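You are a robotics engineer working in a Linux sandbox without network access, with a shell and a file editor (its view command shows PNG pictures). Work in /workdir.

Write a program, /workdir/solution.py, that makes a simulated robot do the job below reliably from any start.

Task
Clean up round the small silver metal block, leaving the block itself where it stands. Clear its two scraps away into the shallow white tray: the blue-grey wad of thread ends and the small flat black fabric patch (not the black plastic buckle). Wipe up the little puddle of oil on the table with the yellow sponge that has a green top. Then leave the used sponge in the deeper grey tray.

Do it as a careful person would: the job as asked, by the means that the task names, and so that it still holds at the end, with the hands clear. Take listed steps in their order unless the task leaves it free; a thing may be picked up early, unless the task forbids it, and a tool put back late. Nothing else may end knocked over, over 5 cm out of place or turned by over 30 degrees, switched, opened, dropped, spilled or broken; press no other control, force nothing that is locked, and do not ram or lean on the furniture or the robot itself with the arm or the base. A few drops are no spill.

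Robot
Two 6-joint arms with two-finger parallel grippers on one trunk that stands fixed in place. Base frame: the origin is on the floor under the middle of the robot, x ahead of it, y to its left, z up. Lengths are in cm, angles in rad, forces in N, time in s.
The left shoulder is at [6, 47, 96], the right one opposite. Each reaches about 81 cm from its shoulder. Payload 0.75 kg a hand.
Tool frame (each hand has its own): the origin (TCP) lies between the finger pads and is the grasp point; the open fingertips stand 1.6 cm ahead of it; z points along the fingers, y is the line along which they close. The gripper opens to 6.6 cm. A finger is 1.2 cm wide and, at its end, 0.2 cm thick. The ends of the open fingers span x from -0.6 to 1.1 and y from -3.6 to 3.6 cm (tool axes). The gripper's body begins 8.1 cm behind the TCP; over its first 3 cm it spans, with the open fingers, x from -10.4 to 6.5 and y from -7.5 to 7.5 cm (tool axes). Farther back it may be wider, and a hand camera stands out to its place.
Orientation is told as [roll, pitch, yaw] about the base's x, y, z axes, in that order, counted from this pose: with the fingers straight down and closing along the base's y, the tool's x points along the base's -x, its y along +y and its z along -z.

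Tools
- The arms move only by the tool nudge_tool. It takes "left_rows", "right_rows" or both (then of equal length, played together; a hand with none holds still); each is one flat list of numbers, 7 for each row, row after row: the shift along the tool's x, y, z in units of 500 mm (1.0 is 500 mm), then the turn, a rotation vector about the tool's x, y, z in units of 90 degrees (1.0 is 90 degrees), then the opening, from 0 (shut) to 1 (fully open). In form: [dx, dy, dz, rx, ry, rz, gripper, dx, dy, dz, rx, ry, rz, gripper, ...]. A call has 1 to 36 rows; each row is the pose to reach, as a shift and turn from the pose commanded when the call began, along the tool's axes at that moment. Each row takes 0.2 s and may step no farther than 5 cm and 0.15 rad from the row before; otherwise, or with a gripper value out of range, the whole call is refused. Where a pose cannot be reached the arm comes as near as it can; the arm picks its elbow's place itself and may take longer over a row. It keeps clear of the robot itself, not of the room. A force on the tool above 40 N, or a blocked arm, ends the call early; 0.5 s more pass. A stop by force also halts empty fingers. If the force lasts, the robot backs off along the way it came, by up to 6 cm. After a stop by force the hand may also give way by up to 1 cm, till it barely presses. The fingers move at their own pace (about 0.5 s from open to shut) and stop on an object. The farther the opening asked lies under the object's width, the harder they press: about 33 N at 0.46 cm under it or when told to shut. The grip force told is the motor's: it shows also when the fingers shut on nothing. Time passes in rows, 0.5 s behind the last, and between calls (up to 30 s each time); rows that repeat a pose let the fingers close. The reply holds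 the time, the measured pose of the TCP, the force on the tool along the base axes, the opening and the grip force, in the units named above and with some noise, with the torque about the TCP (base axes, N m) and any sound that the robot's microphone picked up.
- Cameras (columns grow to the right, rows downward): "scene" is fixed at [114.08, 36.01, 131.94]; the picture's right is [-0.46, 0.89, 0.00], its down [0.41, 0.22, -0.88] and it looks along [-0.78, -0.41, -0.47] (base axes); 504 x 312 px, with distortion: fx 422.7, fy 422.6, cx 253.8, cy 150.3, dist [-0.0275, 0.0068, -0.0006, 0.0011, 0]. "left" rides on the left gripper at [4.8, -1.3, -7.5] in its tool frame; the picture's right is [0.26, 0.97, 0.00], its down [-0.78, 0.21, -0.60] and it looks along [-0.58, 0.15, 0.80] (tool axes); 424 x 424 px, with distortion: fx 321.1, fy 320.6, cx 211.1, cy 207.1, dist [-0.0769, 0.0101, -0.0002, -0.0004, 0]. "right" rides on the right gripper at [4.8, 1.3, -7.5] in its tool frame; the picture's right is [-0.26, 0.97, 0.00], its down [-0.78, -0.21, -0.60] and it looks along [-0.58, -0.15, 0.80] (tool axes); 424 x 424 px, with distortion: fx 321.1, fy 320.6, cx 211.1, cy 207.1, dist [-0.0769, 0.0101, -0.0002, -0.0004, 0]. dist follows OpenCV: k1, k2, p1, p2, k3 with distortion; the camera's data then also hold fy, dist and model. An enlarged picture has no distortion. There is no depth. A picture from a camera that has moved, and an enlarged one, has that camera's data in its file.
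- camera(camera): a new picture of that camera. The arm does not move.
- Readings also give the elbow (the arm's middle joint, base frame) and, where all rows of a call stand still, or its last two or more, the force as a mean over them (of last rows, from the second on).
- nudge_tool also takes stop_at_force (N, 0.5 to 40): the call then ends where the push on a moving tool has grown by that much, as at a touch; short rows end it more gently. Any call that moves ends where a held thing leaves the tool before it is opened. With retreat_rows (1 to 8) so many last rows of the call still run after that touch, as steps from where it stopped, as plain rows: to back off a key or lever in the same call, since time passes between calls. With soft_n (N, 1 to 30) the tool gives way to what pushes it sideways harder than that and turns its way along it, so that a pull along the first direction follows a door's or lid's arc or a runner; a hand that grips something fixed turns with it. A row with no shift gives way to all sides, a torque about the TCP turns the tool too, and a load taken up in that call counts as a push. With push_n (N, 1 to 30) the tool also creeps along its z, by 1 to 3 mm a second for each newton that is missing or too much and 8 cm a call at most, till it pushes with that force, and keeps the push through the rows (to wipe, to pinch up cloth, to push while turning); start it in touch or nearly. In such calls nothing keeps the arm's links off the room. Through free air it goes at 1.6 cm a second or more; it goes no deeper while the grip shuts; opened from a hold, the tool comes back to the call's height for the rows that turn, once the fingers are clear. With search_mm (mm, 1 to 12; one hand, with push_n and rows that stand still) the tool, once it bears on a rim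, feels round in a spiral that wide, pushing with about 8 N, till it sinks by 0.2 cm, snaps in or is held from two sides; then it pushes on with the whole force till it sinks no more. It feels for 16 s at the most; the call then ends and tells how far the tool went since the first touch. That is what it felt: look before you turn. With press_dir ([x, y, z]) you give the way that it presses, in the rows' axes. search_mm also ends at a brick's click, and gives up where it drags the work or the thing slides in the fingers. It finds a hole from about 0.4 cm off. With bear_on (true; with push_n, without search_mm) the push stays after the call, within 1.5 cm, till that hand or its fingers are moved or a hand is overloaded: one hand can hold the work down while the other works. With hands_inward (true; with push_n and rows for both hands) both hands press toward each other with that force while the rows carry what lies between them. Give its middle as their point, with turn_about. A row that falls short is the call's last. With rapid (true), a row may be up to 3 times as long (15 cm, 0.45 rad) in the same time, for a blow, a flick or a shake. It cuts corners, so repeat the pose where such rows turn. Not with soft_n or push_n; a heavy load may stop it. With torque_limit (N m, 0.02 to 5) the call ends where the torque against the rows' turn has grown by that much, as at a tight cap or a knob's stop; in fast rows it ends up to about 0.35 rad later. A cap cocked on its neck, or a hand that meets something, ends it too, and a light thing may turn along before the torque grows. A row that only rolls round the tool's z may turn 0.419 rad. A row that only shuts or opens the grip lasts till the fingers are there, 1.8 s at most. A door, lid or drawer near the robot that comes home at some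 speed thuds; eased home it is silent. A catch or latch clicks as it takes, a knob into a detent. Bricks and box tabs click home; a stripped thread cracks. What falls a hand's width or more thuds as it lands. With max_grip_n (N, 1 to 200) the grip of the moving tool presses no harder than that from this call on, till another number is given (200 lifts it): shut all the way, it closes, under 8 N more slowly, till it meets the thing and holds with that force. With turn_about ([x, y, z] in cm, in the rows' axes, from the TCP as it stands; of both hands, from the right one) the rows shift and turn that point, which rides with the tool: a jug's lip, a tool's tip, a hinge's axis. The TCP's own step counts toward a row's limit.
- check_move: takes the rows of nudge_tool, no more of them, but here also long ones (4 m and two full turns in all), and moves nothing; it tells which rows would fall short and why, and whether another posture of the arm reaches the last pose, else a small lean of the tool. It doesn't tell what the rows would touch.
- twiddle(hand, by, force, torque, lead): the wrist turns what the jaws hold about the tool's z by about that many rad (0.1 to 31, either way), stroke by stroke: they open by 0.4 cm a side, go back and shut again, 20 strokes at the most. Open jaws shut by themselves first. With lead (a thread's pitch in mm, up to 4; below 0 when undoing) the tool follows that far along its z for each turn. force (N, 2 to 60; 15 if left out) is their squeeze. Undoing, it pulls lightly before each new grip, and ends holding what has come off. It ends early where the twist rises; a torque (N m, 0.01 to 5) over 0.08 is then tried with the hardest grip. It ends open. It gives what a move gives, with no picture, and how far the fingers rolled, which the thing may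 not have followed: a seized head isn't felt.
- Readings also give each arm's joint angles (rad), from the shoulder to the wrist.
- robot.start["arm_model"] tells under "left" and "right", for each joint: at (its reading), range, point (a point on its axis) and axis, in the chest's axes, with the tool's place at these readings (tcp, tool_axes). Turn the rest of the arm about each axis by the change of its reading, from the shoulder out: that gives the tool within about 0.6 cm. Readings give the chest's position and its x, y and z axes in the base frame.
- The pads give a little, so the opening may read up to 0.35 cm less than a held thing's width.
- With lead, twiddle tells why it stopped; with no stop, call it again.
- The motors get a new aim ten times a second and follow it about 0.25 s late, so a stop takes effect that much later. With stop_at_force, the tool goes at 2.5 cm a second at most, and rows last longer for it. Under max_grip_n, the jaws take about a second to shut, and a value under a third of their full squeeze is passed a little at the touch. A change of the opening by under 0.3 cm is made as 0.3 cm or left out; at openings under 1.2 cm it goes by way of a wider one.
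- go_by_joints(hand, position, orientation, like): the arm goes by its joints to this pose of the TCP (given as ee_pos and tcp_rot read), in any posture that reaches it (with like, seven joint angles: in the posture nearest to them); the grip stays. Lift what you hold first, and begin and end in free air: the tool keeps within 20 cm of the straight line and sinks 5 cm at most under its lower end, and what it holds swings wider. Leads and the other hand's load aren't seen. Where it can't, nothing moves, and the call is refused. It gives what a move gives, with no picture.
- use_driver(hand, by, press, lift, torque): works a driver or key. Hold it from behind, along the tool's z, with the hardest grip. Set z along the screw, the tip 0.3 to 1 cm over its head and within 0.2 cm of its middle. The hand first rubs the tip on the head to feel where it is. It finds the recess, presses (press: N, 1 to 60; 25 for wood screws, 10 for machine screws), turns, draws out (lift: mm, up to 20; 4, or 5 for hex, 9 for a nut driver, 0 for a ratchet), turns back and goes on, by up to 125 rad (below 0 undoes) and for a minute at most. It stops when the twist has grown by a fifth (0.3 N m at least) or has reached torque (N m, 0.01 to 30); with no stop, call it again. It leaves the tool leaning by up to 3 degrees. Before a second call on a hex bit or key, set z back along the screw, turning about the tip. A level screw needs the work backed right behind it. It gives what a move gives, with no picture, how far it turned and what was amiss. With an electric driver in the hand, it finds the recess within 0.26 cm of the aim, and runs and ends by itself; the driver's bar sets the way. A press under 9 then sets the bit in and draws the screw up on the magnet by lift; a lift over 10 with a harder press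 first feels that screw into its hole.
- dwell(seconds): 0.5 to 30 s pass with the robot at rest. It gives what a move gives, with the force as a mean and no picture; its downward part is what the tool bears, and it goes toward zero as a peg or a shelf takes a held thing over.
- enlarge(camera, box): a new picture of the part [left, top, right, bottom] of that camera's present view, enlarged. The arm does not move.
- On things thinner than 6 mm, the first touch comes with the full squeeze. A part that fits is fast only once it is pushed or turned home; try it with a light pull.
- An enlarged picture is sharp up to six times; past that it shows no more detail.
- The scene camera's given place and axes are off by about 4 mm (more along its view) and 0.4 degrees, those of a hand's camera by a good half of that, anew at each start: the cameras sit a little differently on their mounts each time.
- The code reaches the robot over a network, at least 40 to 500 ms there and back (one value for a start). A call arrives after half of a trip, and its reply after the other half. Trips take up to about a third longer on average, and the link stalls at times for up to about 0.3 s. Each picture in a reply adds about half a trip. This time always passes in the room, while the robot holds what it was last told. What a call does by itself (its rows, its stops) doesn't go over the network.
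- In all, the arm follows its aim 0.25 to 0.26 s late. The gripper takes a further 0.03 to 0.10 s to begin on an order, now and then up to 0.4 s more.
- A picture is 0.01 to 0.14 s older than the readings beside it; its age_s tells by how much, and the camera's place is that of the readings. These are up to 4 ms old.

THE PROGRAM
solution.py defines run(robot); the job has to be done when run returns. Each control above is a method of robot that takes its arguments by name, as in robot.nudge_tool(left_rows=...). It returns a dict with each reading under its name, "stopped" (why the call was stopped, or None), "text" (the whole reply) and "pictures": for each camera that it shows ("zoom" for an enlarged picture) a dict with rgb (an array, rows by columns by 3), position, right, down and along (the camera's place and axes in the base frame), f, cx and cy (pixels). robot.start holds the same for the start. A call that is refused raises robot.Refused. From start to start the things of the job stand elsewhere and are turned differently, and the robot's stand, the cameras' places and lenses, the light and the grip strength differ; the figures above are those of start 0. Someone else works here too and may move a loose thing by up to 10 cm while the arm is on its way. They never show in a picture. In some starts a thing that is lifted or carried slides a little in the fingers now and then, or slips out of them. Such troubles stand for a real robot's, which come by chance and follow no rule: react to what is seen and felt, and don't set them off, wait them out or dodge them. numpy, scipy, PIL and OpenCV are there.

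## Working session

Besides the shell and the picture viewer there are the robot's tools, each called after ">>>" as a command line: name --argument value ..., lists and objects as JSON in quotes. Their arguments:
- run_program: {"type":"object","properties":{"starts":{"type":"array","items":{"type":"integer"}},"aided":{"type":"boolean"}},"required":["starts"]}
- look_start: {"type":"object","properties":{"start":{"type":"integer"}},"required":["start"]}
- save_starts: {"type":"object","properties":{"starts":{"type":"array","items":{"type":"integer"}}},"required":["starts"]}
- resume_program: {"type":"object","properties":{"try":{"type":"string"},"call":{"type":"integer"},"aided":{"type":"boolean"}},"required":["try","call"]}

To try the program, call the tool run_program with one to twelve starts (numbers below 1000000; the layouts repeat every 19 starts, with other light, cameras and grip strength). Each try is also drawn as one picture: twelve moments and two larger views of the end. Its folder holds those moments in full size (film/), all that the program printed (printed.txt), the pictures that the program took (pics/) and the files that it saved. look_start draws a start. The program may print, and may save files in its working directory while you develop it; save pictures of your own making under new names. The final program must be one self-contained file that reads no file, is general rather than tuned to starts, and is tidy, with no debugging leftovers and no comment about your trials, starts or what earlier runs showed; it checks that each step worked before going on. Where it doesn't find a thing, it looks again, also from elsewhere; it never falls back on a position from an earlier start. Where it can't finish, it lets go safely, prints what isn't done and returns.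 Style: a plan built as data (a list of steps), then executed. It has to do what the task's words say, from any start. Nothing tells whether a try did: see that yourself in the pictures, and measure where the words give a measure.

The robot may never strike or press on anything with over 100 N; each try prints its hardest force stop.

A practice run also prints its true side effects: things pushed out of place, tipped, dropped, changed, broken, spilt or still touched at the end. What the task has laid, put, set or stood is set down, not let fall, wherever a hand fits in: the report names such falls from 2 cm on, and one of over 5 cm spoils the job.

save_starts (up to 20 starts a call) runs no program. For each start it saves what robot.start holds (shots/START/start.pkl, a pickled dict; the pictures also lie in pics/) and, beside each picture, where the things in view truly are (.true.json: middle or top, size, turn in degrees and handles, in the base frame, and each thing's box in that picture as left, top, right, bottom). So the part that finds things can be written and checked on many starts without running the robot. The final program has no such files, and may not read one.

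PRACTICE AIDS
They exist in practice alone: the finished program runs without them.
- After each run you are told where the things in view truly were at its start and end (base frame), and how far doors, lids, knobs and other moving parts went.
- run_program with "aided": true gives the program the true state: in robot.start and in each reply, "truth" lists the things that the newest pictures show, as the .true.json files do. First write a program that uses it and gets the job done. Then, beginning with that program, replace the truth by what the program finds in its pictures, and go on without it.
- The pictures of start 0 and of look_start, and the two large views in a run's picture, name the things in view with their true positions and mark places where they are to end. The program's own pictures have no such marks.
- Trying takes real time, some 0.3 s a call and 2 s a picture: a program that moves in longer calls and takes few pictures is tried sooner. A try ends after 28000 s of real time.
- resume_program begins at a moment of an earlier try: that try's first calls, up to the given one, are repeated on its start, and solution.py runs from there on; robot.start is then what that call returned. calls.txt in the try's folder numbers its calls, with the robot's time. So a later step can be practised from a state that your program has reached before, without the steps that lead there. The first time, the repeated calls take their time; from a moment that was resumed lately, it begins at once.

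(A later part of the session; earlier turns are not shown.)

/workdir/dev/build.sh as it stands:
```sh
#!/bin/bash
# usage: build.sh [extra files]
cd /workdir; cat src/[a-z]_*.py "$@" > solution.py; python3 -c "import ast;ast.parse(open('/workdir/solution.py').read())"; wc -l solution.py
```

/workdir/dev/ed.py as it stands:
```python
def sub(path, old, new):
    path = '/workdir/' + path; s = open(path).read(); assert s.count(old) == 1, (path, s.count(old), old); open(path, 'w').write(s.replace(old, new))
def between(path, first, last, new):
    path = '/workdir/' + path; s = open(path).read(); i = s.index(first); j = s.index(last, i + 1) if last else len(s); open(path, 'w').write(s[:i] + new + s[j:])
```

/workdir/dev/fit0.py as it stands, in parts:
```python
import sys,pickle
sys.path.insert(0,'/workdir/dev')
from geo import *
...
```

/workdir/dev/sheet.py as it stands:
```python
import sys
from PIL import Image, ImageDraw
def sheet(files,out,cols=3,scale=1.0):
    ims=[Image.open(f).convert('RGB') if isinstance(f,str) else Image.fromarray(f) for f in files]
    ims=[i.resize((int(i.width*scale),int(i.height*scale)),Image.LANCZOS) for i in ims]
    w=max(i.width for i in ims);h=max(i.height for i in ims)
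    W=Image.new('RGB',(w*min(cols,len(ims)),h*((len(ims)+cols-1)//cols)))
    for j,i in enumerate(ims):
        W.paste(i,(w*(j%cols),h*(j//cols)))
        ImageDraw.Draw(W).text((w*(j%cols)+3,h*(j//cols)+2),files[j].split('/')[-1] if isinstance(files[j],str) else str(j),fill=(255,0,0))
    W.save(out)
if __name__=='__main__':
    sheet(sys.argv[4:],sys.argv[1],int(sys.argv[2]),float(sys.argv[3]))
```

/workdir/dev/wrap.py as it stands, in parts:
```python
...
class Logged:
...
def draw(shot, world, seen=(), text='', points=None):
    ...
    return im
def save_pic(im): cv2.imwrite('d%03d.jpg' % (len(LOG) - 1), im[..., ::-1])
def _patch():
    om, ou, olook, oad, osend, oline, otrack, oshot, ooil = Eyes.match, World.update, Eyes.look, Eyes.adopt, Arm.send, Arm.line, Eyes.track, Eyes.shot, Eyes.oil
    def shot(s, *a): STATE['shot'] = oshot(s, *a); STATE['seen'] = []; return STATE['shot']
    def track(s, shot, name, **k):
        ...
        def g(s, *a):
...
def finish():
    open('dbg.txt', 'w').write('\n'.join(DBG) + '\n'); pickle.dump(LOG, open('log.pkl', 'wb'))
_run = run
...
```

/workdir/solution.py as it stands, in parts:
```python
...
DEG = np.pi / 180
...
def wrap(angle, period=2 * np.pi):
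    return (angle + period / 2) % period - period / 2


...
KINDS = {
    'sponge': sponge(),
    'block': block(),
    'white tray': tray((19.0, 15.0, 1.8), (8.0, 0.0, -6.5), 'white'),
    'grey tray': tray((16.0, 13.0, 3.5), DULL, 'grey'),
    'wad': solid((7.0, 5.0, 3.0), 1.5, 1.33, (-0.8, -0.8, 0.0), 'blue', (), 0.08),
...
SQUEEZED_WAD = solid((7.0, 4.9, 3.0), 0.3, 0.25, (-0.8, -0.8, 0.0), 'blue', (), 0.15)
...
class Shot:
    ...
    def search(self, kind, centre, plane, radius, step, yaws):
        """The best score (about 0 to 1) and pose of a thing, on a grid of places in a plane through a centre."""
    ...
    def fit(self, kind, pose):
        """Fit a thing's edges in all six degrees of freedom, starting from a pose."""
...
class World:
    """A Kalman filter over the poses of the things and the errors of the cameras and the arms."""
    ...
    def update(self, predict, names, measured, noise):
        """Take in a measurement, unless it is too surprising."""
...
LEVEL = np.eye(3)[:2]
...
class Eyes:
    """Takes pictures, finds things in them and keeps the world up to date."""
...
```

```bash
cd /workdir && ls runs/009_start2 && cat runs/009_start2/dbg.txt | cut -c1-220
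```

```text
calls.txt
d004.jpg
d006.jpg
d008.jpg
d010.jpg
d012.jpg
d014.jpg
d015.jpg
d016.jpg
d018.jpg
d020.jpg
d022.jpg
d028.jpg
d033.jpg
d036.jpg
d045.jpg
d047.jpg
d049.jpg
d051.jpg
d057.jpg
d062.jpg
d069.jpg
d071.jpg
d072.jpg
d073.jpg
d075.jpg
d077.jpg
d079.jpg
d102.jpg
d114.jpg
d116.jpg
d120.jpg
d127.jpg
d130.jpg
d132.jpg
d134.jpg
d136.jpg
d138.jpg
d140.jpg
d142.jpg
dbg.txt
film
film.png
log.pkl
pics
printed.txt
solution.py
## locate sponge [60. -2. 80.] 56.0
1 t5 l 20 [ 24.    28.94 107.56]   F14 w 6.61 0.0 st 0.00  
2 t8 r 15 [ 24.06 -28.86 107.79]   F13 w 6.61 0.0 st 0.00  
4 adopt sponge True spong 0.84/1.00/1.0 x0 [44.96 -0.47 80.    2.77] T[45.4, -0.8, 81.6]^83.2
## locate white tray [60. -2. 80.] 56.0
6 adopt white tray True white 0.71/1.00/1.0 x1 [ 59.89 -32.2   80.     0.13] 
## locate grey tray [60. -2. 80.] 56.0
8 adopt grey tray True grey  0.50/1.00/0.9 x2 [50.05 23.27 80.01  1.25] T[50.0, 22.6, 81.7]^
10 adopt block True block 0.44/0.93/0.7 x2 [61.87 -8.35 80.    0.  ] 
## locate wad [61.87 -8.35 80.    0.  ] 14.0
12 adopt wad True wad 0.56/0.90/1.0 x22 [64.73 -7.73 82.21 -0.06] T[64.8, -9.0, 83.7]^
## locate patch [61.9  -8.02 80.    0.01] 14.0
14 adopt patch True patch 0.80/1.00/0.8 x0 [58.35 -8.16 82.2   0.  ] T[58.5, -9.0, 82.5]^
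15 look l None False spong 0.80/1.00/1.0 x9 | block 0.47/0.70/0.8 x4 | white 0.69/0.58/0.9 | grey  0.55/1.00/0.5 x7 | wad 0.78/1.00/1.0 x11 | patch 0.75/0.89/1.0 x13
16 look r None False spong 0.73/1.00/1.0 x10 | block 0.43/0.69/0.8 | grey  0.48/0.98/0.4 x2 | wad 0.77/0.93/1.0 x12 | patch 0.66/0.82/1.0 x6
## pick wad cost 1.55 right turn 20 tilt 45
17 t26 r 22 [ 54.92 -12.44  94.2 ]   F12 w 6.61 0.1 st 0.28 T[64.8, -9.0, 83.7]^ 
18 look r wad True wad 0.68/0.92/1.0 x14 rel [-0.28 -0.36  0.93] [65.32 -8.74 82.19 -0.01] T[64.8, -9.0, 83.7]^
19 t28 r 5 [ 60.07 -10.58  88.78] err [0.02 0.03 0.18] F20 w 6.61 0.1 st 0.35 T[64.8, -9.0, 83.7]^ 
20 look r wad True wad 0.64/0.88/1.0 x7 rel [0.05 0.18 0.08] [65.38 -8.64 82.19 -0.01] T[64.8, -9.0, 83.7]^
21 t30 r 7 [65.46 -8.4  88.09] err [0.17 0.27 0.09] F29 w 6.61 0.1 st 0.43 T[64.8, -9.0, 83.7]^ 
22 look r wad True wad 0.71/1.00/0.5 x4 rel [0.1  0.25 0.07] [65.58 -8.55 82.19 -0.  ] T[64.8, -9.0, 83.7]^
23 t32 r 4 [65.59 -8.69 86.93] err [ 0.1  -0.11  0.12] F7 w 6.61 0.0 st 0.42 T[64.8, -9.0, 83.7]^ 
24 t33 r 4 [65.42 -8.8  85.75] err [-0.07 -0.22  0.02] F8 w 6.61 0.0 st 0.38 T[64.8, -9.0, 83.7]^ 
25 t35 r 4 [65.45 -8.75 84.2 ] err [-0.05 -0.17 -0.4 ] F6 w 6.61 0.0 st 0.38 T[64.8, -9.0, 83.7]^85.1 
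26 t39 r 3 [65.45 -8.75 84.16]   F5 w 3.04 7.1 st 0.37 T[64.9, -9.1, 83.8]^85.3 
28 adopt white tray True white 0.54/0.83/0.6 x0 [ 62.53 -31.97  80.     0.14] T[60.4, -32.1, 80.9]^
## carry ..
29 t43 r 4 [65.32 -8.9  86.42] err [-0.11 -0.15 -0.37] F12 w 2.85 7.9 st 0.39 T[64.8, -9.3, 86.1]^87.6 
30 t44 r 2 [65.61 -8.69 87.07] err [0.18 0.06 0.29] F33 w 2.85 8.2 st 0.38 T[65.1, -9.0, 86.7]^88.3 
31 t49 r 23 [ 59.99 -32.35  87.36] err [0.4  0.25 0.58] F25 w 2.85 8.2 st 0.11 T[58.9, -32.7, 86.6]^88.1 
   way 0.88 [ 59.56 -32.39  80.3    1.36] gap 1.0
33 adopt white tray True white 0.68/1.00/0.9 x0 [ 61.12 -32.19  80.     0.14] T[60.4, -32.1, 80.9]^
## carry ..
34 t53 r 3 [ 58.33 -32.86  84.26] err [ 0.15 -0.05  0.  ] F25 w 2.85 8.1 st 0.00 T[57.2, -33.2, 83.6]^85.1 
   way 0.41 [ 58.15 -32.6   80.3    1.36] gap 1.0
36 adopt white tray True white 0.55/1.00/0.8 x1 [ 61.13 -32.18  80.     0.14] T[60.4, -32.1, 80.9]^
## put [ 58.15 -32.6   80.3    1.36]
37 t55 r 2 [ 58.05 -32.85  83.18] err [-0.12 -0.04 -0.28] F6 w 2.85 7.6 st 0.00 T[56.9, -33.2, 82.5]^84.0 
38 t56 r 3 [ 58.35 -32.77  82.71] err [0.17 0.03 0.44] F17 w 2.89 8.5 st 0.00 T[57.2, -33.1, 82.0]^83.5 
39 t57 r 2 [ 58.37 -32.78  82.7 ] err [0.19 0.03 0.44] F15 w 2.89 9.4 st 0.00 T[57.2, -33.1, 82.0]^83.5 
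40 t58 r 2 [ 58.35 -32.8   82.7 ] err [0.17 0.   0.44] F14 w 2.85 8.8 st 0.00 T[57.2, -33.1, 82.0]^83.5 
41 t59 r 2 [ 58.35 -32.8   82.7 ] err [0.17 0.   0.44] F19 w 2.85 8.3 st 0.00 T[57.2, -33.1, 82.0]^83.5 
## let_go
42 t60 r 3 [ 58.42 -32.74  82.75]   F19 w 6.54 0.1 st 0.00 T[57.6, -32.6, 81.9]^83.3 
43 t62 r 6 [ 58.31 -32.73  85.81] err [-0.11  0.01 -0.44] F9 w 6.57 0.0 st 0.00 T[57.4, -32.6, 81.9]^83.3 
44 t64 r 8 [ 59.64 -43.76  91.53]   F26 w 6.57 0.0 st 0.38 T[57.4, -32.6, 81.9]^83.3 
45 look r wad True spong 0.41/0.73/0.8 x5 | block 0.60/0.83/0.9 x13 | white 0.49/0.92/0.6 x25 | grey  0.46/0.71/0.9 x31 x17 | patch 0.85/0.99/1.0 x9 | wad 0.78/1.00/1.0 x3 rel [-0.03  0.86  0.51] [ 58.89 -31.68  80.31   
## pick patch cost 2.04 right turn 5 tilt 30
46 t78 r 36 [47.32 -9.34 92.72]   F23 w 5.36 0.1 st 0.00 T[58.4, -9.7, 82.5]^ 
47 look r patch True block 0.26/0.59/1.0 | patch 0.74/1.00/1.0 x7 rel [ 0.61 -0.44 -0.12] [59.07 -8.14 82.22  0.01] T[58.4, -9.7, 82.5]^
48 t79 r 5 [53.09 -8.53 88.54] err [-0.11  0.18  0.38] F20 w 5.36 0.1 st 0.00 T[58.4, -9.7, 82.5]^ 
49 look r patch True block 0.20/0.63/1.0 | patch 0.83/1.00/1.0 x1 rel [ 0.02 -0.1   0.03] [59.06 -8.15 82.22  0.  ] T[58.4, -9.7, 82.5]^
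50 t82 r 8 [58.71 -8.2  85.83] err [ 0.05 -0.01  0.18] F28 w 5.36 0.1 st 0.43 T[58.4, -9.7, 82.5]^ 
51 look r patch True block 0.27/0.52/0.6 | patch 0.86/1.00/1.0 x1 rel [-0.1  -0.04  0.03] [59.03 -8.17 82.22  0.  ] T[58.4, -9.7, 82.5]^
52 t83 r 4 [58.75 -8.27 84.6 ] err [ 0.12 -0.06 -0.  ] F6 w 5.36 0.0 st 0.41 T[58.4, -9.7, 82.5]^ 
53 t84 r 2 [58.69 -8.28 84.32] err [ 0.06 -0.07  0.17] F8 w 5.36 0.0 st 0.40 T[58.4, -9.7, 82.5]^ 
54 t85 r 2 [58.73 -8.29 84.2 ] err [ 0.11 -0.08  0.05] F15 w 5.36 0.1 st 0.38 T[58.4, -9.7, 82.5]^ 
55 t88 r 3 [58.79 -8.24 84.22]   F11 w 3.69 6.2 st 0.38 T[58.7, -9.7, 82.5]^ 
57 adopt white tray True white 0.60/1.00/0.8 x0 [ 59.03 -31.58  80.     0.12] T[58.8, -32.2, 80.9]^
## carry ..
58 t92 r 5 [58.76 -8.33 86.93] err [-0.04 -0.08 -0.37] F10 w 3.69 5.8 st 0.50 T[58.7, -9.8, 85.2]^ 
59 t94 r 2 [58.98 -8.48 87.18] err [ 0.18 -0.23 -0.12] F34 w 3.69 5.7 st 0.49 T[58.9, -10.0, 85.5]^ 
60 t97 r 14 [ 63.94 -33.97  87.27] err [-0.2  -0.1  -0.03] F24 w 3.69 5.8 st 0.00 T[63.2, -35.7, 85.6]^ 
   way 4.83 [ 64.35 -33.98  80.3    5.7 ] gap 1.1
62 adopt white tray True white 0.60/1.00/1.0 x1 [ 59.03 -31.61  80.     0.12] T[58.8, -32.2, 80.9]^
## put [ 64.35 -33.98  80.3    5.7 ]
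63 t100 r 5 [ 64.3  -33.87  83.83] err [ 0.16 -0.    0.34] F5 w 3.69 6.5 st 0.00 T[63.5, -35.6, 82.1]^ 
64 t101 r 4 [ 64.29 -33.95  82.79] err [ 0.15 -0.08  0.16] F6 w 3.69 5.9 st 0.00 T[63.5, -35.6, 81.0]^ 
65 t102 r 3 [ 64.28 -33.91  82.41] err [ 0.14 -0.05  0.12] F6 w 3.69 6.0 st 0.00 T[63.5, -35.6, 80.7]^ 
## let_go
66 t104 r 3 [ 64.34 -33.85  82.39]   F11 w 5.4 0.5 st 0.00 T[63.9, -35.0, 80.7]^ 
67 t105 r 4 [ 64.43 -33.87  83.85] err [ 0.09 -0.01 -0.15] F9 w 5.4 0.1 st 0.00 T[63.9, -35.0, 80.7]^ 
68 t108 r 12 [ 54.68 -28.68  91.47]   F19 w 5.4 0.1 st 0.00 T[63.9, -35.0, 80.7]^ 
69 look r patch True wad 0.49/0.85/0.8 x4 | patch 0.66/1.00/0.6 x2 rel [0.71 0.27 0.01] [ 65.09 -34.19  80.3   -0.49] T[63.9, -35.0, 80.7]^
70 t113 r 21 [ 24.19 -28.68 108.08]   F13 w 5.4 0.1 st 0.00 T[63.9, -35.0, 80.7]^ 
71 OIL 21.6 [60.4   3.91 80.  ]
72 OIL 23.4 [60.42  4.08 80.  ]
73 OIL 23.3 [60.42  4.08 80.  ]
## pick sponge cost 1.84 left turn 180 tilt 45
74 t121 l 21 [35.1   3.43 91.98]   F16 w 6.61 0.1 st 0.00 T[45.4, -0.8, 81.6]^ 
75 look l sponge True block 0.47/0.80/0.9 x14 | spong 0.80/1.00/1.0 x6 rel [ 0.46 -0.46  1.49] [45.82 -0.14 80.03  2.79] T[45.4, -0.8, 81.6]^
76 t123 l 5 [40.68  1.77 87.19] err [ 0.24 -0.08  0.25] F17 w 6.61 0.3 st 0.20 T[45.4, -0.8, 81.6]^ 
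77 look l sponge True block 0.48/0.85/0.7 x3 | spong 0.81/1.00/0.8 x2 rel [-0.07 -0.11  0.14] [45.88 -0.16 80.02  2.79] T[45.4, -0.8, 81.6]^
78 t125 l 7 [45.57 -0.14 86.18] err [-0.08 -0.06  0.15] F20 w 6.61 0.1 st 0.23 T[45.4, -0.8, 81.6]^ 
79 look l sponge True block 0.44/0.80/0.7 x2 | spong 0.48/1.00/0.3 x1 rel [-0.03 -0.09  0.  ] [45.9  -0.16 80.01  2.79] T[45.4, -0.8, 81.6]^
## straddle
80 t127 l 4 [45.5  -0.85 86.73] err [ 0.12  0.04 -0.04] F22 w 6.61 0.0 st 0.00 T[45.4, -0.8, 81.6]^ 
81 t128 l 4 [45.47 -0.95 85.72] err [ 0.09 -0.07  0.19] F19 w 6.61 0.0 st 0.00 T[45.4, -0.8, 81.6]^ 
82 t129 l 2 [45.43 -1.1  85.53] err [ 0.05 -0.22  0.26] F6 w 6.61 0.0 st 0.00 T[45.4, -0.8, 81.6]^ 
83 t130 l 2 [45.38 -1.   85.29] err [ 0.   -0.12  0.02] F6 w 6.61 0.0 st 0.00 T[45.4, -0.8, 81.6]^ 
84 t131 l 4 [45.4  -0.26 84.66] err [-0.19  0.06 -0.61] F26 w 6.61 0.2 st 0.00 T[45.4, -0.7, 81.6]^ 
85 t133 l 7 [45.94  0.59 84.33] err [0.03 0.01 0.11] F24 w 6.61 0.1 st 0.30 T[45.7, -0.2, 81.7]^ 
86 t135 l 4 [46.01  0.69 83.54] err [0.09 0.11 0.41] F10 w 6.61 0.1 st 0.31 T[45.8, -0.1, 81.6]^ 
87 t136 l 3 [46.02  0.64 82.89] err [ 0.1   0.06 -0.03] F7 w 6.61 0.1 st 0.33 T[45.8, 0.0, 81.6]^ 
88 t139 l 3 [45.97  0.6  82.83]   F10 w 4.98 5.5 st 0.34 T[45.8, 0.0, 81.6]^ 
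## carry ..
89 t140 l 3 [46.03  0.57 84.99] err [ 0.06 -0.04  0.17] F9 w 4.71 5.6 st 0.28 T[45.8, -0.1, 83.6]^ 
90 t143 l 10 [62.82  3.12 85.37] err [ 0.27 -0.08  0.55] F33 w 4.71 5.2 st 0.67 T[62.7, 2.3, 84.0]^ 
   way 0.90 [62.74  3.14 79.5   2.79] gap 1.4
91 t144 l 4 [62.59  3.32 84.28] err [0.04 0.11 0.11] F9 w 4.71 5.4 st 0.63 T[62.5, 2.6, 82.9]^ 
92 t146 l 4 [62.51  3.23 83.01] err [-0.03  0.02 -0.07] F11 w 4.71 6.0 st 0.64 T[62.4, 2.5, 81.7]^ 
93 t147 l 3 [62.59  3.17 82.85] err [ 0.05 -0.04  0.53] F10 w 4.71 6.3 st 0.62 T[62.4, 2.4, 81.6]^ 
94 t148 l 3 [62.54  3.09 82.74] err [-0.01 -0.12  0.42] F15 w 4.75 6.1 st 0.62 T[62.4, 2.4, 81.6]^ 
95 t149 l 2 [62.57  3.11 82.6 ] err [ 0.02 -0.1   0.28] F30 w 4.75 6.3 st 0.62 T[62.4, 2.4, 81.6]^ 
96 t150 l 2 [62.62  3.15 82.57] err [ 0.08 -0.05  0.26] F22 w 4.75 6.0 st 0.62 T[62.4, 2.4, 81.6]^ 
97 t158 l 36 [62.41  2.82 82.9 ] err [-0.13 -0.39  0.58] F25 w 4.71 5.9 st 0.64 T[62.2, 2.1, 81.6]^ 
98 t159 l 1 [62.43  2.84 82.89]   F20 w 4.71 5.8 st 0.64 T[62.3, 2.1, 81.6]^ 
## carry ..
99 t160 l 3 [62.44  3.01 83.95] err [-0.    0.18 -0.86] F9 w 4.71 5.2 st 0.70 T[62.3, 2.3, 82.6]^ 
100 t161 l 2 [62.48  2.88 84.76] err [ 0.03  0.05 -0.06] F37 w 4.71 5.4 st 0.70 T[62.4, 2.1, 83.3]^ 
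101 t163 l 5 [56.87  5.32 84.96] err [-0.04  0.06  0.15] F26 w 4.71 5.6 st 0.48 T[56.7, 4.6, 83.6]^ 
   way 0.94 [57.1   5.19 79.5   2.79] gap 0.9
102 OIL 0.0 
## carry ..
103 t166 l 4 [61.02  1.83 85.58] err [-0.05 -0.28  0.76] F33 w 4.71 5.1 st 0.56 T[60.9, 1.1, 84.2]^ 
   way 0.83 [61.27  2.04 79.5   2.79] gap 1.4
104 t168 l 4 [61.09  2.17 84.48] err [0.02 0.06 0.1 ] F8 w 4.71 5.4 st 0.54 T[61.0, 1.5, 83.1]^ 
105 t169 l 4 [61.13  2.28 83.18] err [ 0.06  0.17 -0.1 ] F25 w 4.71 6.1 st 0.54 T[61.0, 1.6, 81.8]^ 
106 t171 l 3 [61.24  2.1  82.79] err [ 0.16 -0.01  0.48] F7 w 4.75 6.3 st 0.55 T[61.0, 1.5, 81.6]^ 
107 t172 l 3 [61.13  2.09 82.47] err [ 0.06 -0.02  0.15] F12 w 4.75 6.9 st 0.53 T[61.0, 1.4, 81.6]^ 
108 t173 l 2 [61.18  2.13 82.66] err [0.1  0.02 0.34] F24 w 4.75 6.6 st 0.54 T[61.0, 1.5, 81.6]^ 
109 t181 l 36 [60.97  1.64 82.89] err [-0.1  -0.47  0.57] F31 w 4.71 6.1 st 0.56 T[60.8, 0.9, 81.6]^ 
110 t181 l 1 [61.    1.65 82.9 ]   F25 w 4.71 5.7 st 0.56 T[60.8, 0.9, 81.6]^ 
## carry ..
111 t183 l 3 [61.    1.65 83.97] err [-0.02  0.02 -0.85] F9 w 4.71 5.5 st 0.62 T[60.8, 1.0, 82.6]^ 
112 t184 l 2 [61.12  1.75 84.82] err [0.1  0.12 0.  ] F36 w 4.71 4.9 st 0.60 T[61.0, 1.1, 83.4]^ 
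113 t185 l 5 [55.35  4.29 84.88] err [-0.08  0.13  0.06] F26 w 4.71 5.7 st 0.43 T[55.2, 3.6, 83.4]^ 
   way 0.70 [55.63  4.09 79.5   2.79] gap 1.4
114 OIL 0.0 
116 adopt grey tray True grey  0.50/0.99/0.9 x3 [50.66 23.16 80.01  1.26] T[50.0, 22.6, 81.7]^
## carry ..
117 t189 l 5 [55.31  4.3  88.34] err [-0.05  0.01  0.01] F9 w 4.71 5.8 st 0.29 T[55.1, 3.7, 86.9]^ 
118 t193 l 18 [50.33 21.75 88.88] err [ 0.04 -0.26  0.55] F25 w 4.71 4.8 st 0.12 T[50.3, 21.6, 87.3]^ 
   way 0.90 [50.35 22.21 80.31  4.4 ] gap 0.9
120 adopt grey tray True grey  0.58/1.00/0.7 x1 [50.7  23.18 80.01  1.25] T[50.0, 22.6, 81.7]^
## put [50.35 22.21 80.31  4.4 ]
121 t196 l 6 [50.19 22.04 84.34] err [-0.1   0.03  0.01] F8 w 4.71 5.7 st 0.05 T[50.1, 22.0, 82.7]^ 
122 t198 l 4 [50.21 22.09 83.28] err [-0.08  0.07  0.15] F20 w 4.75 6.3 st 0.06 T[50.1, 22.0, 82.0]^ 
## let_go
123 t199 l 3 [50.15 22.17 82.83]   F21 w 6.61 0.0 st 0.05 T[50.1, 22.0, 82.0]^ 
124 t201 l 6 [50.56 23.64 84.48]   F7 w 6.61 0.1 st 0.06 T[50.1, 22.3, 82.0]^ 
125 t203 l 6 [50.56 23.68 87.73] err [0.   0.04 0.05] F10 w 6.61 0.0 st 0.06 T[50.0, 22.3, 82.0]^ 
126 t206 l 11 [48.14 14.56 89.49]   F34 w 6.61 0.0 st 1.10 T[50.0, 22.3, 82.0]^ 
127 look l sponge False grey  0.42/0.84/0.6 x4 | spong 0.40/0.66/1.0 x89 x85 rel [-0.42 -0.27  0.35] [50.26 22.3  80.3  -1.88] T[50.0, 22.3, 82.0]^
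## locate sponge [50.35 22.21 80.31  4.4 ] 14.0
128 t214 l 36 [ 23.91  28.9  107.59]   F15 w 6.61 0.2 st 0.00 T[50.0, 22.3, 82.0]^ 
130 adopt sponge True spong 0.83/0.99/1.0 x2 [50.46 22.68 80.28 -1.84] T[50.0, 22.3, 82.0]^
## look_round
132 adopt sponge True spong 0.88/0.98/1.0 x1 [50.44 22.67 80.27 -1.84] T[50.0, 22.3, 82.0]^
134 adopt block True block 0.48/0.96/1.0 x20 [62.55 -8.86 79.96 -0.02] 
136 adopt white tray True white 0.54/1.00/1.0 x19 [ 59.32 -31.71  80.     0.12] 
138 adopt grey tray True grey  0.37/0.72/0.6 x1 [48.25 23.84 80.    1.26] T[50.0, 22.6, 81.7]^
140 adopt wad True wad 0.92/1.00/1.0 x1 [ 58.22 -31.59  80.3    1.33] T[57.8, -32.1, 81.9]^83.3
142 adopt patch True patch 0.73/0.97/1.0 x33 x20 [ 64.42 -34.38  80.33  -0.51] T[63.9, -35.0, 80.7]^
```

```bash
cd /workdir && cat > dev/q.py <<'E'
import pickle,sys
L=pickle.load(open(sys.argv[1]+'/log.pkl','rb'))
key=sys.argv[2]; a,b=int(sys.argv[3]),int(sys.argv[4])
for i,(n,kw,o) in enumerate(L):
    if a<=i<=b:
        print(i,n,[ {k:v for k,v in t.items() if k not in('name','box','boxes')} for t in o.get('truth',[]) if key in t['name']], list(o.get('pictures',{})))
E
python3 dev/q.py runs/009_start2 'drip tray' 30 70 | cut -c1-260; cat runs/009_start2/printed.txt; sed -n 1,5p runs/009_start2/calls.txt | cut -c1-200
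```

```text
30 nudge_tool [{'top': [60.4, -32.1, 80.3], 'size': [17.8, 13.8], 'yaw': 8.0}, {'centre': [60.4, -32.1, 80.9], 'size': [19.0, 15.0, 1.8], 'yaw': 8.0, 'tilt': 0, 'foot_top_z': [80.0, 81.8]}] []
31 nudge_tool [{'top': [60.4, -32.1, 80.3], 'size': [17.8, 13.8], 'yaw': 8.0}, {'centre': [60.4, -32.1, 80.9], 'size': [19.0, 15.0, 1.8], 'yaw': 8.0, 'tilt': 0, 'foot_top_z': [80.0, 81.8]}] []
32 enlarge [{'top': [60.4, -32.1, 80.3], 'size': [17.8, 13.8], 'yaw': 8.0}, {'centre': [60.4, -32.1, 80.9], 'size': [19.0, 15.0, 1.8], 'yaw': 8.0, 'tilt': 0, 'foot_top_z': [80.0, 81.8]}] ['zoom']
33 enlarge [{'top': [60.4, -32.1, 80.3], 'size': [17.8, 13.8], 'yaw': 8.0}, {'centre': [60.4, -32.1, 80.9], 'size': [19.0, 15.0, 1.8], 'yaw': 8.0, 'tilt': 0, 'foot_top_z': [80.0, 81.8]}] ['zoom']
34 nudge_tool [{'top': [60.4, -32.1, 80.3], 'size': [17.8, 13.8], 'yaw': 8.0}, {'centre': [60.4, -32.1, 80.9], 'size': [19.0, 15.0, 1.8], 'yaw': 8.0, 'tilt': 0, 'foot_top_z': [80.0, 81.8]}] []
35 enlarge [{'top': [60.4, -32.1, 80.3], 'size': [17.8, 13.8], 'yaw': 8.0}, {'centre': [60.4, -32.1, 80.9], 'size': [19.0, 15.0, 1.8], 'yaw': 8.0, 'tilt': 0, 'foot_top_z': [80.0, 81.8]}] ['zoom']
36 enlarge [{'top': [60.4, -32.1, 80.3], 'size': [17.8, 13.8], 'yaw': 8.0}, {'centre': [60.4, -32.1, 80.9], 'size': [19.0, 15.0, 1.8], 'yaw': 8.0, 'tilt': 0, 'foot_top_z': [80.0, 81.8]}] ['zoom']
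37 nudge_tool [{'top': [60.4, -32.1, 80.3], 'size': [17.8, 13.8], 'yaw': 8.0}, {'centre': [60.4, -32.1, 80.9], 'size': [19.0, 15.0, 1.8], 'yaw': 8.0, 'tilt': 0, 'foot_top_z': [80.0, 81.8]}] []
38 nudge_tool [{'top': [60.6, -32.0, 80.3], 'size': [17.8, 13.8], 'yaw': 8.0}, {'centre': [60.6, -32.0, 80.9], 'size': [19.0, 15.0, 1.8], 'yaw': 8.0, 'tilt': 0, 'foot_top_z': [80.0, 81.8]}] []
39 nudge_tool [{'top': [60.7, -32.0, 80.3], 'size': [17.8, 13.8], 'yaw': 8.0}, {'centre': [60.7, -32.0, 80.9], 'size': [19.0, 15.0, 1.8], 'yaw': 8.0, 'tilt': 0, 'foot_top_z': [80.0, 81.8]}] []
40 nudge_tool [{'top': [60.7, -32.0, 80.3], 'size': [17.8, 13.8], 'yaw': 8.0}, {'centre': [60.7, -32.0, 80.9], 'size': [19.0, 15.0, 1.8], 'yaw': 8.0, 'tilt': 0, 'foot_top_z': [80.0, 81.8]}] []
41 nudge_tool [{'top': [60.7, -32.0, 80.3], 'size': [17.8, 13.8], 'yaw': 8.0}, {'centre': [60.7, -32.0, 80.9], 'size': [19.0, 15.0, 1.8], 'yaw': 8.0, 'tilt': 0, 'foot_top_z': [80.0, 81.8]}] []
42 nudge_tool [{'top': [59.0, -32.2, 80.3], 'size': [17.8, 13.8], 'yaw': 6.0}, {'centre': [59.0, -32.2, 80.9], 'size': [19.0, 15.0, 1.8], 'yaw': 6.0, 'tilt': 0, 'foot_top_z': [80.0, 81.8]}] []
43 nudge_tool [{'top': [58.8, -32.2, 80.3], 'size': [17.8, 13.8], 'yaw': 7.0}, {'centre': [58.8, -32.2, 80.9], 'size': [19.0, 15.0, 1.8], 'yaw': 7.0, 'tilt': 0, 'foot_top_z': [80.0, 81.8]}] []
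44 nudge_tool [{'top': [58.8, -32.2, 80.3], 'size': [17.8, 13.8], 'yaw': 7.0}, {'centre': [58.8, -32.2, 80.9], 'size': [19.0, 15.0, 1.8], 'yaw': 7.0, 'tilt': 0, 'foot_top_z': [80.0, 81.8]}] []
45 camera [{'top': [58.8, -32.2, 80.3], 'size': [17.8, 13.8], 'yaw': 7.0}, {'centre': [58.8, -32.2, 80.9], 'size': [19.0, 15.0, 1.8], 'yaw': 7.0, 'tilt': 0, 'foot_top_z': [80.0, 81.8]}] ['right']
46 nudge_tool [{'top': [58.8, -32.2, 80.3], 'size': [17.8, 13.8], 'yaw': 7.0}, {'centre': [58.8, -32.2, 80.9], 'size': [19.0, 15.0, 1.8], 'yaw': 7.0, 'tilt': 0, 'foot_top_z': [80.0, 81.8]}] []
47 camera [{'top': [58.8, -32.2, 80.3], 'size': [17.8, 13.8], 'yaw': 7.0}, {'centre': [58.8, -32.2, 80.9], 'size': [19.0, 15.0, 1.8], 'yaw': 7.0, 'tilt': 0, 'foot_top_z': [80.0, 81.8]}] ['right']
48 nudge_tool [{'top': [58.8, -32.2, 80.3], 'size': [17.8, 13.8], 'yaw': 7.0}, {'centre': [58.8, -32.2, 80.9], 'size': [19.0, 15.0, 1.8], 'yaw': 7.0, 'tilt': 0, 'foot_top_z': [80.0, 81.8]}] []
49 camera [{'top': [58.8, -32.2, 80.3], 'size': [17.8, 13.8], 'yaw': 7.0}, {'centre': [58.8, -32.2, 80.9], 'size': [19.0, 15.0, 1.8], 'yaw': 7.0, 'tilt': 0, 'foot_top_z': [80.0, 81.8]}] ['right']
50 nudge_tool [{'top': [58.8, -32.2, 80.3], 'size': [17.8, 13.8], 'yaw': 7.0}, {'centre': [58.8, -32.2, 80.9], 'size': [19.0, 15.0, 1.8], 'yaw': 7.0, 'tilt': 0, 'foot_top_z': [80.0, 81.8]}] []
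51 camera [{'top': [58.8, -32.2, 80.3], 'size': [17.8, 13.8], 'yaw': 7.0}, {'centre': [58.8, -32.2, 80.9], 'size': [19.0, 15.0, 1.8], 'yaw': 7.0, 'tilt': 0, 'foot_top_z': [80.0, 81.8]}] ['right']
52 nudge_tool [{'top': [58.8, -32.2, 80.3], 'size': [17.8, 13.8], 'yaw': 7.0}, {'centre': [58.8, -32.2, 80.9], 'size': [19.0, 15.0, 1.8], 'yaw': 7.0, 'tilt': 0, 'foot_top_z': [80.0, 81.8]}] []
53 nudge_tool [{'top': [58.8, -32.2, 80.3], 'size': [17.8, 13.8], 'yaw': 7.0}, {'centre': [58.8, -32.2, 80.9], 'size': [19.0, 15.0, 1.8], 'yaw': 7.0, 'tilt': 0, 'foot_top_z': [80.0, 81.8]}] []
54 nudge_tool [{'top': [58.8, -32.2, 80.3], 'size': [17.8, 13.8], 'yaw': 7.0}, {'centre': [58.8, -32.2, 80.9], 'size': [19.0, 15.0, 1.8], 'yaw': 7.0, 'tilt': 0, 'foot_top_z': [80.0, 81.8]}] []
55 nudge_tool [{'top': [58.8, -32.2, 80.3], 'size': [17.8, 13.8], 'yaw': 7.0}, {'centre': [58.8, -32.2, 80.9], 'size': [19.0, 15.0, 1.8], 'yaw': 7.0, 'tilt': 0, 'foot_top_z': [80.0, 81.8]}] []
56 enlarge [{'top': [58.8, -32.2, 80.3], 'size': [17.8, 13.8], 'yaw': 7.0}, {'centre': [58.8, -32.2, 80.9], 'size': [19.0, 15.0, 1.8], 'yaw': 7.0, 'tilt': 0, 'foot_top_z': [80.0, 81.8]}] ['zoom']
57 enlarge [{'top': [58.8, -32.2, 80.3], 'size': [17.8, 13.8], 'yaw': 7.0}, {'centre': [58.8, -32.2, 80.9], 'size': [19.0, 15.0, 1.8], 'yaw': 7.0, 'tilt': 0, 'foot_top_z': [80.0, 81.8]}] ['zoom']
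58 nudge_tool [{'top': [58.8, -32.2, 80.3], 'size': [17.8, 13.8], 'yaw': 7.0}, {'centre': [58.8, -32.2, 80.9], 'size': [19.0, 15.0, 1.8], 'yaw': 7.0, 'tilt': 0, 'foot_top_z': [80.0, 81.8]}] []
59 nudge_tool [{'top': [58.8, -32.2, 80.3], 'size': [17.8, 13.8], 'yaw': 7.0}, {'centre': [58.8, -32.2, 80.9], 'size': [19.0, 15.0, 1.8], 'yaw': 7.0, 'tilt': 0, 'foot_top_z': [80.0, 81.8]}] []
60 nudge_tool [{'top': [58.8, -32.2, 80.3], 'size': [17.8, 13.8], 'yaw': 7.0}, {'centre': [58.8, -32.2, 80.9], 'size': [19.0, 15.0, 1.8], 'yaw': 7.0, 'tilt': 0, 'foot_top_z': [80.0, 81.8]}] []
61 enlarge [{'top': [58.8, -32.2, 80.3], 'size': [17.8, 13.8], 'yaw': 7.0}, {'centre': [58.8, -32.2, 80.9], 'size': [19.0, 15.0, 1.8], 'yaw': 7.0, 'tilt': 0, 'foot_top_z': [80.0, 81.8]}] ['zoom']
62 enlarge [{'top': [58.8, -32.2, 80.3], 'size': [17.8, 13.8], 'yaw': 7.0}, {'centre': [58.8, -32.2, 80.9], 'size': [19.0, 15.0, 1.8], 'yaw': 7.0, 'tilt': 0, 'foot_top_z': [80.0, 81.8]}] ['zoom']
63 nudge_tool [{'top': [58.8, -32.2, 80.3], 'size': [17.8, 13.8], 'yaw': 7.0}, {'centre': [58.8, -32.2, 80.9], 'size': [19.0, 15.0, 1.8], 'yaw': 7.0, 'tilt': 0, 'foot_top_z': [80.0, 81.8]}] []
64 nudge_tool [{'top': [58.8, -32.2, 80.3], 'size': [17.8, 13.8], 'yaw': 7.0}, {'centre': [58.8, -32.2, 80.9], 'size': [19.0, 15.0, 1.8], 'yaw': 7.0, 'tilt': 0, 'foot_top_z': [80.0, 81.8]}] []
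65 nudge_tool [{'top': [58.8, -32.2, 80.3], 'size': [17.8, 13.8], 'yaw': 7.0}, {'centre': [58.8, -32.2, 80.9], 'size': [19.0, 15.0, 1.8], 'yaw': 7.0, 'tilt': 0, 'foot_top_z': [80.0, 81.8]}] []
66 nudge_tool [{'top': [59.1, -31.7, 80.3], 'size': [17.8, 13.8], 'yaw': 8.0}, {'centre': [59.1, -31.7, 80.9], 'size': [19.0, 15.0, 1.8], 'yaw': 8.0, 'tilt': 0, 'foot_top_z': [80.0, 81.8]}] []
67 nudge_tool [{'top': [59.1, -31.7, 80.3], 'size': [17.8, 13.8], 'yaw': 8.0}, {'centre': [59.1, -31.7, 80.9], 'size': [19.0, 15.0, 1.8], 'yaw': 8.0, 'tilt': 0, 'foot_top_z': [80.0, 81.8]}] []
68 nudge_tool [{'top': [59.1, -31.7, 80.3], 'size': [17.8, 13.8], 'yaw': 8.0}, {'centre': [59.1, -31.7, 80.9], 'size': [19.0, 15.0, 1.8], 'yaw': 8.0, 'tilt': 0, 'foot_top_z': [80.0, 81.8]}] []
69 camera [{'top': [59.1, -31.7, 80.3], 'size': [17.8, 13.8], 'yaw': 8.0}, {'centre': [59.1, -31.7, 80.9], 'size': [19.0, 15.0, 1.8], 'yaw': 8.0, 'tilt': 0, 'foot_top_z': [80.0, 81.8]}] ['right']
70 nudge_tool [{'top': [59.1, -31.7, 80.3], 'size': [17.8, 13.8], 'yaw': 8.0}] []
The job is done.
1 4.6 s nudge_tool
2 8.2 s nudge_tool
3 8.3 s camera
4 10.0 s enlarge
5 10.3 s camera
```

```bash
cd /workdir && cat > /tmp/e1.py <<'E'
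import sys; sys.path.insert(0,'/workdir/dev')
from ed import *
sub('dev/wrap.py', "def shot(s, *a): STATE['shot'] = oshot(s, *a);", "def shot(s, *a): keep(s.world); STATE['shot'] = oshot(s, *a);")
sub('dev/wrap.py', "def save_pic(im)", """WORLDS = {}
def keep(w):
    import copy
    d = copy.deepcopy({k: v for k, v in w.__dict__.items() if k != 'kinds'}); d['squeezed'] = w.kinds['wad'] is SQUEEZED_WAD; WORLDS[len(LOG) - 1] = d
def save_pic(im)""")
sub('dev/wrap.py', "pickle.dump(LOG, open('log.pkl', 'wb'))", "pickle.dump(LOG, open('log.pkl', 'wb')); pickle.dump(WORLDS, open('worlds.pkl', 'wb'))")
E
python3 /tmp/e1.py && dev/build.sh dev/wrap.py && mkdir -p /tmp/rep && cat > /tmp/replay.py <<'E'
import pickle,os,time
L=pickle.load(open('/workdir/runs/009_start2/log.pkl','rb'))
class R:
    class Refused(Exception): pass
    start=L[0][2]; i=0
    def __getattr__(s,n):
        def f(**kw):
            s.i+=1; assert L[s.i][0]==n,(s.i,n); return L[s.i][2]
        return f
os.chdir('/tmp/rep'); g={}; exec(open('/workdir/solution.py').read(),g); t=time.time(); g['run'](R()); print(time.time()-t)
E
python3 /tmp/replay.py && cp /tmp/rep/worlds.pkl runs/009_start2/ && cat >> dev/lib.py <<'E'

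class Moment:
    """the world and picture of a logged call"""
    cache={}
    def __init__(s,run,call):
        import copy
        run=glob.glob(f'/workdir/runs/{run}*')[0]
        if run not in s.cache: s.cache[run]=pickle.load(open(run+'/log.pkl','rb')),pickle.load(open(run+'/worlds.pkl','rb'))
        L,W=s.cache[run]; d=copy.deepcopy(W[call]); w=World.__new__(World); w.kinds=dict(KINDS)
        if d.pop('squeezed'): w.kinds['wad']=SQUEEZED_WAD
        w.__dict__.update(d); s.world=w; s.reply=L[call][2]; s.log=L
        (k,p),=s.reply['pictures'].items(); s.eyes=Eyes(None,w); s.shot=s.eyes.shot('scene' if k=='zoom' else k,p)
E
cat > dev/t21.py <<'E'
from lib import *
for call,name in ((28,'white tray'),(138,'grey tray')):
    m=Moment('009',call); w=m.world; sh=m.shot; k=w.kinds[name]; p=w[name]; print(name,p)
    t=time.time();print('coarse',sh.search(k,p[:3],LEVEL,3.0,0.4,np.arange(0,180,6)*DEG),time.time()-t)
    print('coarse3',sh.search(k,p[:3],LEVEL,3.0,0.4,np.arange(0,180,3)*DEG))
    print('at known, .4',sh.search(k,p[:3],LEVEL,0.8,0.4,p[3:]))
    r=sh.search(k,p[:3],LEVEL,0.8,0.2,p[3]+np.arange(-4,5,2)*DEG); print('fine known',r); f=sh.fit(k,r[1]); print(f.quality,f.seen,f.offset)
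    r=sh.search(k,p[:3],LEVEL,3.0,0.4,np.arange(0,180,6)*DEG); r=sh.search(k,r[1][:3],LEVEL,0.8,0.2,r[1][3]+np.arange(-4,5,2)*DEG); print('fine other',r); f=sh.fit(k,r[1]); print(f.quality,f.seen,f.offset)
    cv2.imwrite(f'/tmp/m{call}.png',draw(sh,w)[...,::-1])
E
python3 dev/t21.py; python3 dev/sheet.py /tmp/s.png 2 1.4 /tmp/m28.png /tmp/m138.png
```

```text
1473 solution.py
The job is done.
44.37652564048767
white tray [ 61.11 -32.21  80.     0.14]
coarse (np.float32(0.5465594), array([ 62.31, -31.81,  80.  ,   0.1 ])) 0.13405966758728027
coarse3 (np.float32(0.5901491), array([ 61.11, -32.21,  80.  ,   0.16]))
at known, .4 (np.float32(0.5984924), array([ 61.11, -32.21,  80.  ,   0.14]))
fine known (np.float32(0.63212174), array([ 61.11, -32.21,  80.  ,   0.14]))
0.9928057553956835 0.5815899581589958 [-1.74 -6.73 -3.07 -0.04 -0.02  0.04]
fine other (np.float32(0.5373345), array([ 62.51, -32.01,  80.  ,   0.14]))
0.831081081081081 0.6192468619246861 [-1.1  -4.48 -2.05 -0.03 -0.02  0.03]
grey tray [48.25 23.84 80.    1.26]
coarse (np.float32(0.4494387), array([49.85, 25.04, 80.  ,  2.83])) 0.12461423873901367
coarse3 (np.float32(0.4494387), array([49.85, 25.04, 80.  ,  2.83]))
at known, .4 (np.float32(0.34089714), array([48.25, 24.24, 80.  ,  1.26]))
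fine known (np.float32(0.3862553), array([48.25, 23.84, 80.  ,  1.26]))
0.7202797202797203 0.5958333333333333 [ 0.84  0.82  0.85  0.01 -0.   -0.  ]
fine other (np.float32(0.36525986), array([49.65, 25.04, 80.  ,  2.83]))
0.7851851851851852 0.5601659751037344 [ 0.55  0.38  0.41  0.01 -0.01  0.  ]
```

View /tmp/s.png

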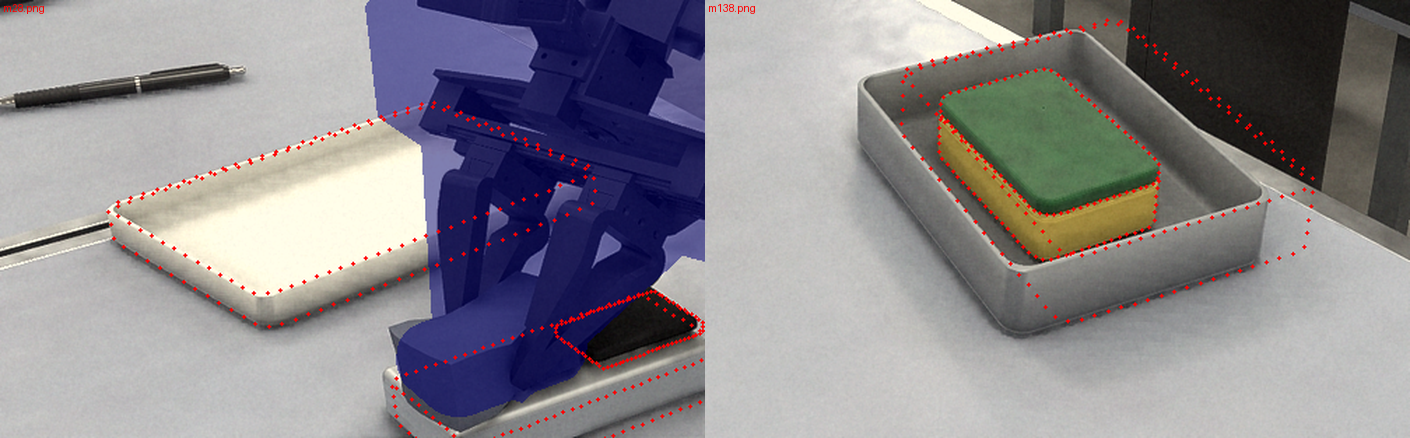

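```bash
cd /workdir && cat > /tmp/e2.py <<'E'
import sys; sys.path.insert(0,'/workdir/dev')
from ed import *
sub('dev/wrap.py', "WORLDS[len(LOG) - 1] = d", "WORLDS.setdefault(len(LOG) - 1, d)")
E
python3 /tmp/e2.py && dev/build.sh dev/wrap.py && python3 /tmp/replay.py && cp /tmp/rep/worlds.pkl runs/009_start2/
cat > dev/t21.py <<'E'
from lib import *
for call,name in ((6,'white tray'),(8,'grey tray'),(10,'block'),(28,'white tray'),(33,'white tray'),(36,'white tray'),(57,'white tray'),(116,'grey tray'),(120,'grey tray'),(134,'block'),(136,'white tray'),(138,'grey tray')):
    m=Moment('009',call); w=m.world; sh=m.shot; k=w.kinds[name]; p=w[name] if name in w.lying else Moment('009',12).world[name]; print(call,name,p)
    t=time.time()
    res=sorted([sh.search(k,p[:3]+[.7,.5,0],LEVEL,3.0,0.4,[y]) for y in np.arange(0,180,4)*DEG],key=lambda r:-r[0])
    for sc,q in res[:5]:
        r=sh.search(k,q[:3],LEVEL,0.8,0.2,q[3]+np.arange(-4,5,2)*DEG); f=sh.fit(k,r[1]); print(f'    {sc:.2f} {r[0]:.2f}',r[1]-p,f'{f.quality:.2f} {f.seen:.2f}')
    print('  ',time.time()-t)
E
python3 dev/t21.py
```

```text
1473 solution.py
The job is done.
56.301546573638916
6 white tray [ 59.95 -32.09  80.     0.13]
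    0.76 0.70 [-0.1  -0.3   0.    0.01] 1.00 1.00
    0.49 0.70 [-0.1  -0.3   0.    0.01] 1.00 1.00
    0.47 0.70 [-0.1  -0.3   0.    0.01] 1.00 1.00
    0.36 0.38 [-0.1  -0.3   0.   -0.06] 1.00 1.00
    0.33 0.34 [-0.1  -0.3   0.    0.08] 1.00 1.00
   0.26541900634765625
8 grey tray [50.06 23.28 80.01  1.25]
    0.64 0.51 [-0.1  -0.1   0.    0.01] 1.00 0.90
    0.49 0.51 [-0.1  -0.1   0.    0.01] 1.00 0.90
    0.45 0.51 [-0.1  -0.1   0.    0.01] 1.00 0.90
    0.36 0.34 [ 0.1  -0.3   0.   -0.06] 1.00 0.90
    0.35 0.33 [-1.1   1.9   0.    1.58] 0.59 0.73
   0.4099152088165283
10 block [61.87 -8.35 80.    0.  ]
    0.49 0.42 [ 0.1  0.1  0.  -0. ] 0.93 0.73
    0.43 0.42 [ 0.1  0.1  0.  -0. ] 0.93 0.73
    0.41 0.41 [0.1  0.1  0.   3.14] 0.92 0.73
    0.33 0.28 [-2.5  -2.5   0.    1.57] 0.68 0.57
    0.32 0.31 [0.1  0.1  0.   0.07] 0.93 0.73
   0.19703459739685059
28 white tray [ 61.11 -32.21  80.     0.14]
    0.60 0.54 [ 0.1 -0.1  0.   0. ] 0.99 0.58
    0.49 0.54 [-0.7 -0.1  0.   0. ] 0.99 0.59
    0.40 0.54 [ 0.1 -0.1  0.   0. ] 0.99 0.58
    0.38 0.42 [-0.1   0.3   0.   -0.07] 0.99 0.58
    0.35 0.42 [1.7  2.3  0.   1.57] 0.84 0.62
   0.24059629440307617
33 white tray [ 62.53 -31.97  80.     0.14]
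    0.60 0.59 [-1.5 -0.1  0.  -0. ] 1.00 0.89
    0.46 0.59 [-1.5 -0.1  0.  -0. ] 1.00 0.89
    0.41 0.58 [-1.5 -0.1  0.  -0. ] 1.00 0.89
    0.34 0.40 [-1.5  -0.5   0.    0.07] 1.00 0.89
    0.31 0.35 [-1.7   0.1   0.   -0.07] 1.00 0.89
   0.23817038536071777
36 white tray [ 61.12 -32.19  80.     0.14]
    0.53 0.51 [-0.1   0.1   0.   -0.03] 1.00 0.83
    0.41 0.49 [-0.1  0.1  0.   0. ] 1.00 0.83
    0.37 0.51 [-0.1   0.1   0.   -0.03] 1.00 0.83
    0.32 0.39 [-0.3   0.3   0.   -0.07] 1.00 0.83
    0.28 0.36 [-0.1  -0.3   0.    0.07] 1.00 0.83
   0.5357778072357178
57 white tray [ 60.57 -31.34  80.04   0.14]
    0.50 0.63 [-1.5  -0.1   0.   -0.04] 1.00 0.79
    0.41 0.63 [-1.5  -0.1   0.   -0.04] 1.00 0.79
    0.37 0.62 [-1.5 -0.1  0.  -0. ] 1.00 0.79
    0.32 0.38 [-1.3   0.1   0.   -0.07] 1.00 0.78
    0.32 0.24 [-1.3  -1.7   0.    2.86] 0.79 0.80
   0.31328463554382324
116 grey tray [49.54 23.02 79.99  1.26]
    0.60 0.51 [ 1.1  0.1  0.  -0. ] 0.99 0.93
    0.49 0.52 [ 1.1  0.1  0.  -0. ] 0.99 0.93
    0.45 0.51 [ 1.1  0.1  0.  -0. ] 0.99 0.93
    0.40 0.32 [0.1  2.1  0.   1.57] 0.59 0.76
    0.36 0.32 [0.1  2.1  0.   1.57] 0.59 0.76
   0.24414491653442383
120 grey tray [50.66 23.16 80.01  1.26]
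    0.61 0.50 [0.1 0.1 0.  0. ] 1.00 0.71
    0.44 0.50 [0.1 0.1 0.  0. ] 1.00 0.71
    0.40 0.51 [0.1 0.1 0.  0. ] 1.00 0.71
    0.39 0.46 [-0.9   1.9   0.    1.57] 0.83 0.53
    0.37 0.46 [-0.9   1.9   0.    1.57] 0.83 0.53
   0.24559998512268066
134 block [62.61 -8.64 79.93 -0.01]
    0.60 0.52 [-0.1  -0.5   0.    3.11] 0.97 1.00
    0.57 0.52 [-0.1  -0.5   0.   -0.03] 0.98 1.00
    0.43 0.48 [-0.1  -0.5   0.    3.08] 0.96 1.00
    0.41 0.44 [-0.1  -0.5   0.    0.01] 0.97 1.00
    0.29 0.29 [ 0.1  -0.5   0.    3.01] 0.97 1.00
   0.19356799125671387
136 white tray [ 59.18 -31.88  80.     0.12]
    0.59 0.58 [0.3  0.5  0.   0.02] 1.00 0.95
    0.41 0.58 [0.3  0.5  0.   0.02] 1.00 0.95
    0.39 0.58 [0.3  0.5  0.   0.02] 1.00 0.95
    0.32 0.26 [0.7  0.7  0.   0.09] 1.00 0.95
    0.30 0.32 [ 0.1   0.9   0.   -0.05] 1.00 0.95
   0.24827075004577637
138 grey tray [50.6  23.1  80.01  1.26]
    0.39 0.37 [-2.3  0.7  0.  -0. ] 0.72 0.60
    0.36 0.40 [-0.9   1.9   0.    1.57] 0.78 0.56
    0.33 0.22 [ 0.5  1.5  0.  -0. ] 0.68 0.93
    0.32 0.40 [-0.9   1.9   0.    1.57] 0.78 0.56
    0.29 0.37 [-2.3  0.7  0.  -0. ] 0.72 0.60
   0.3935048580169678
```

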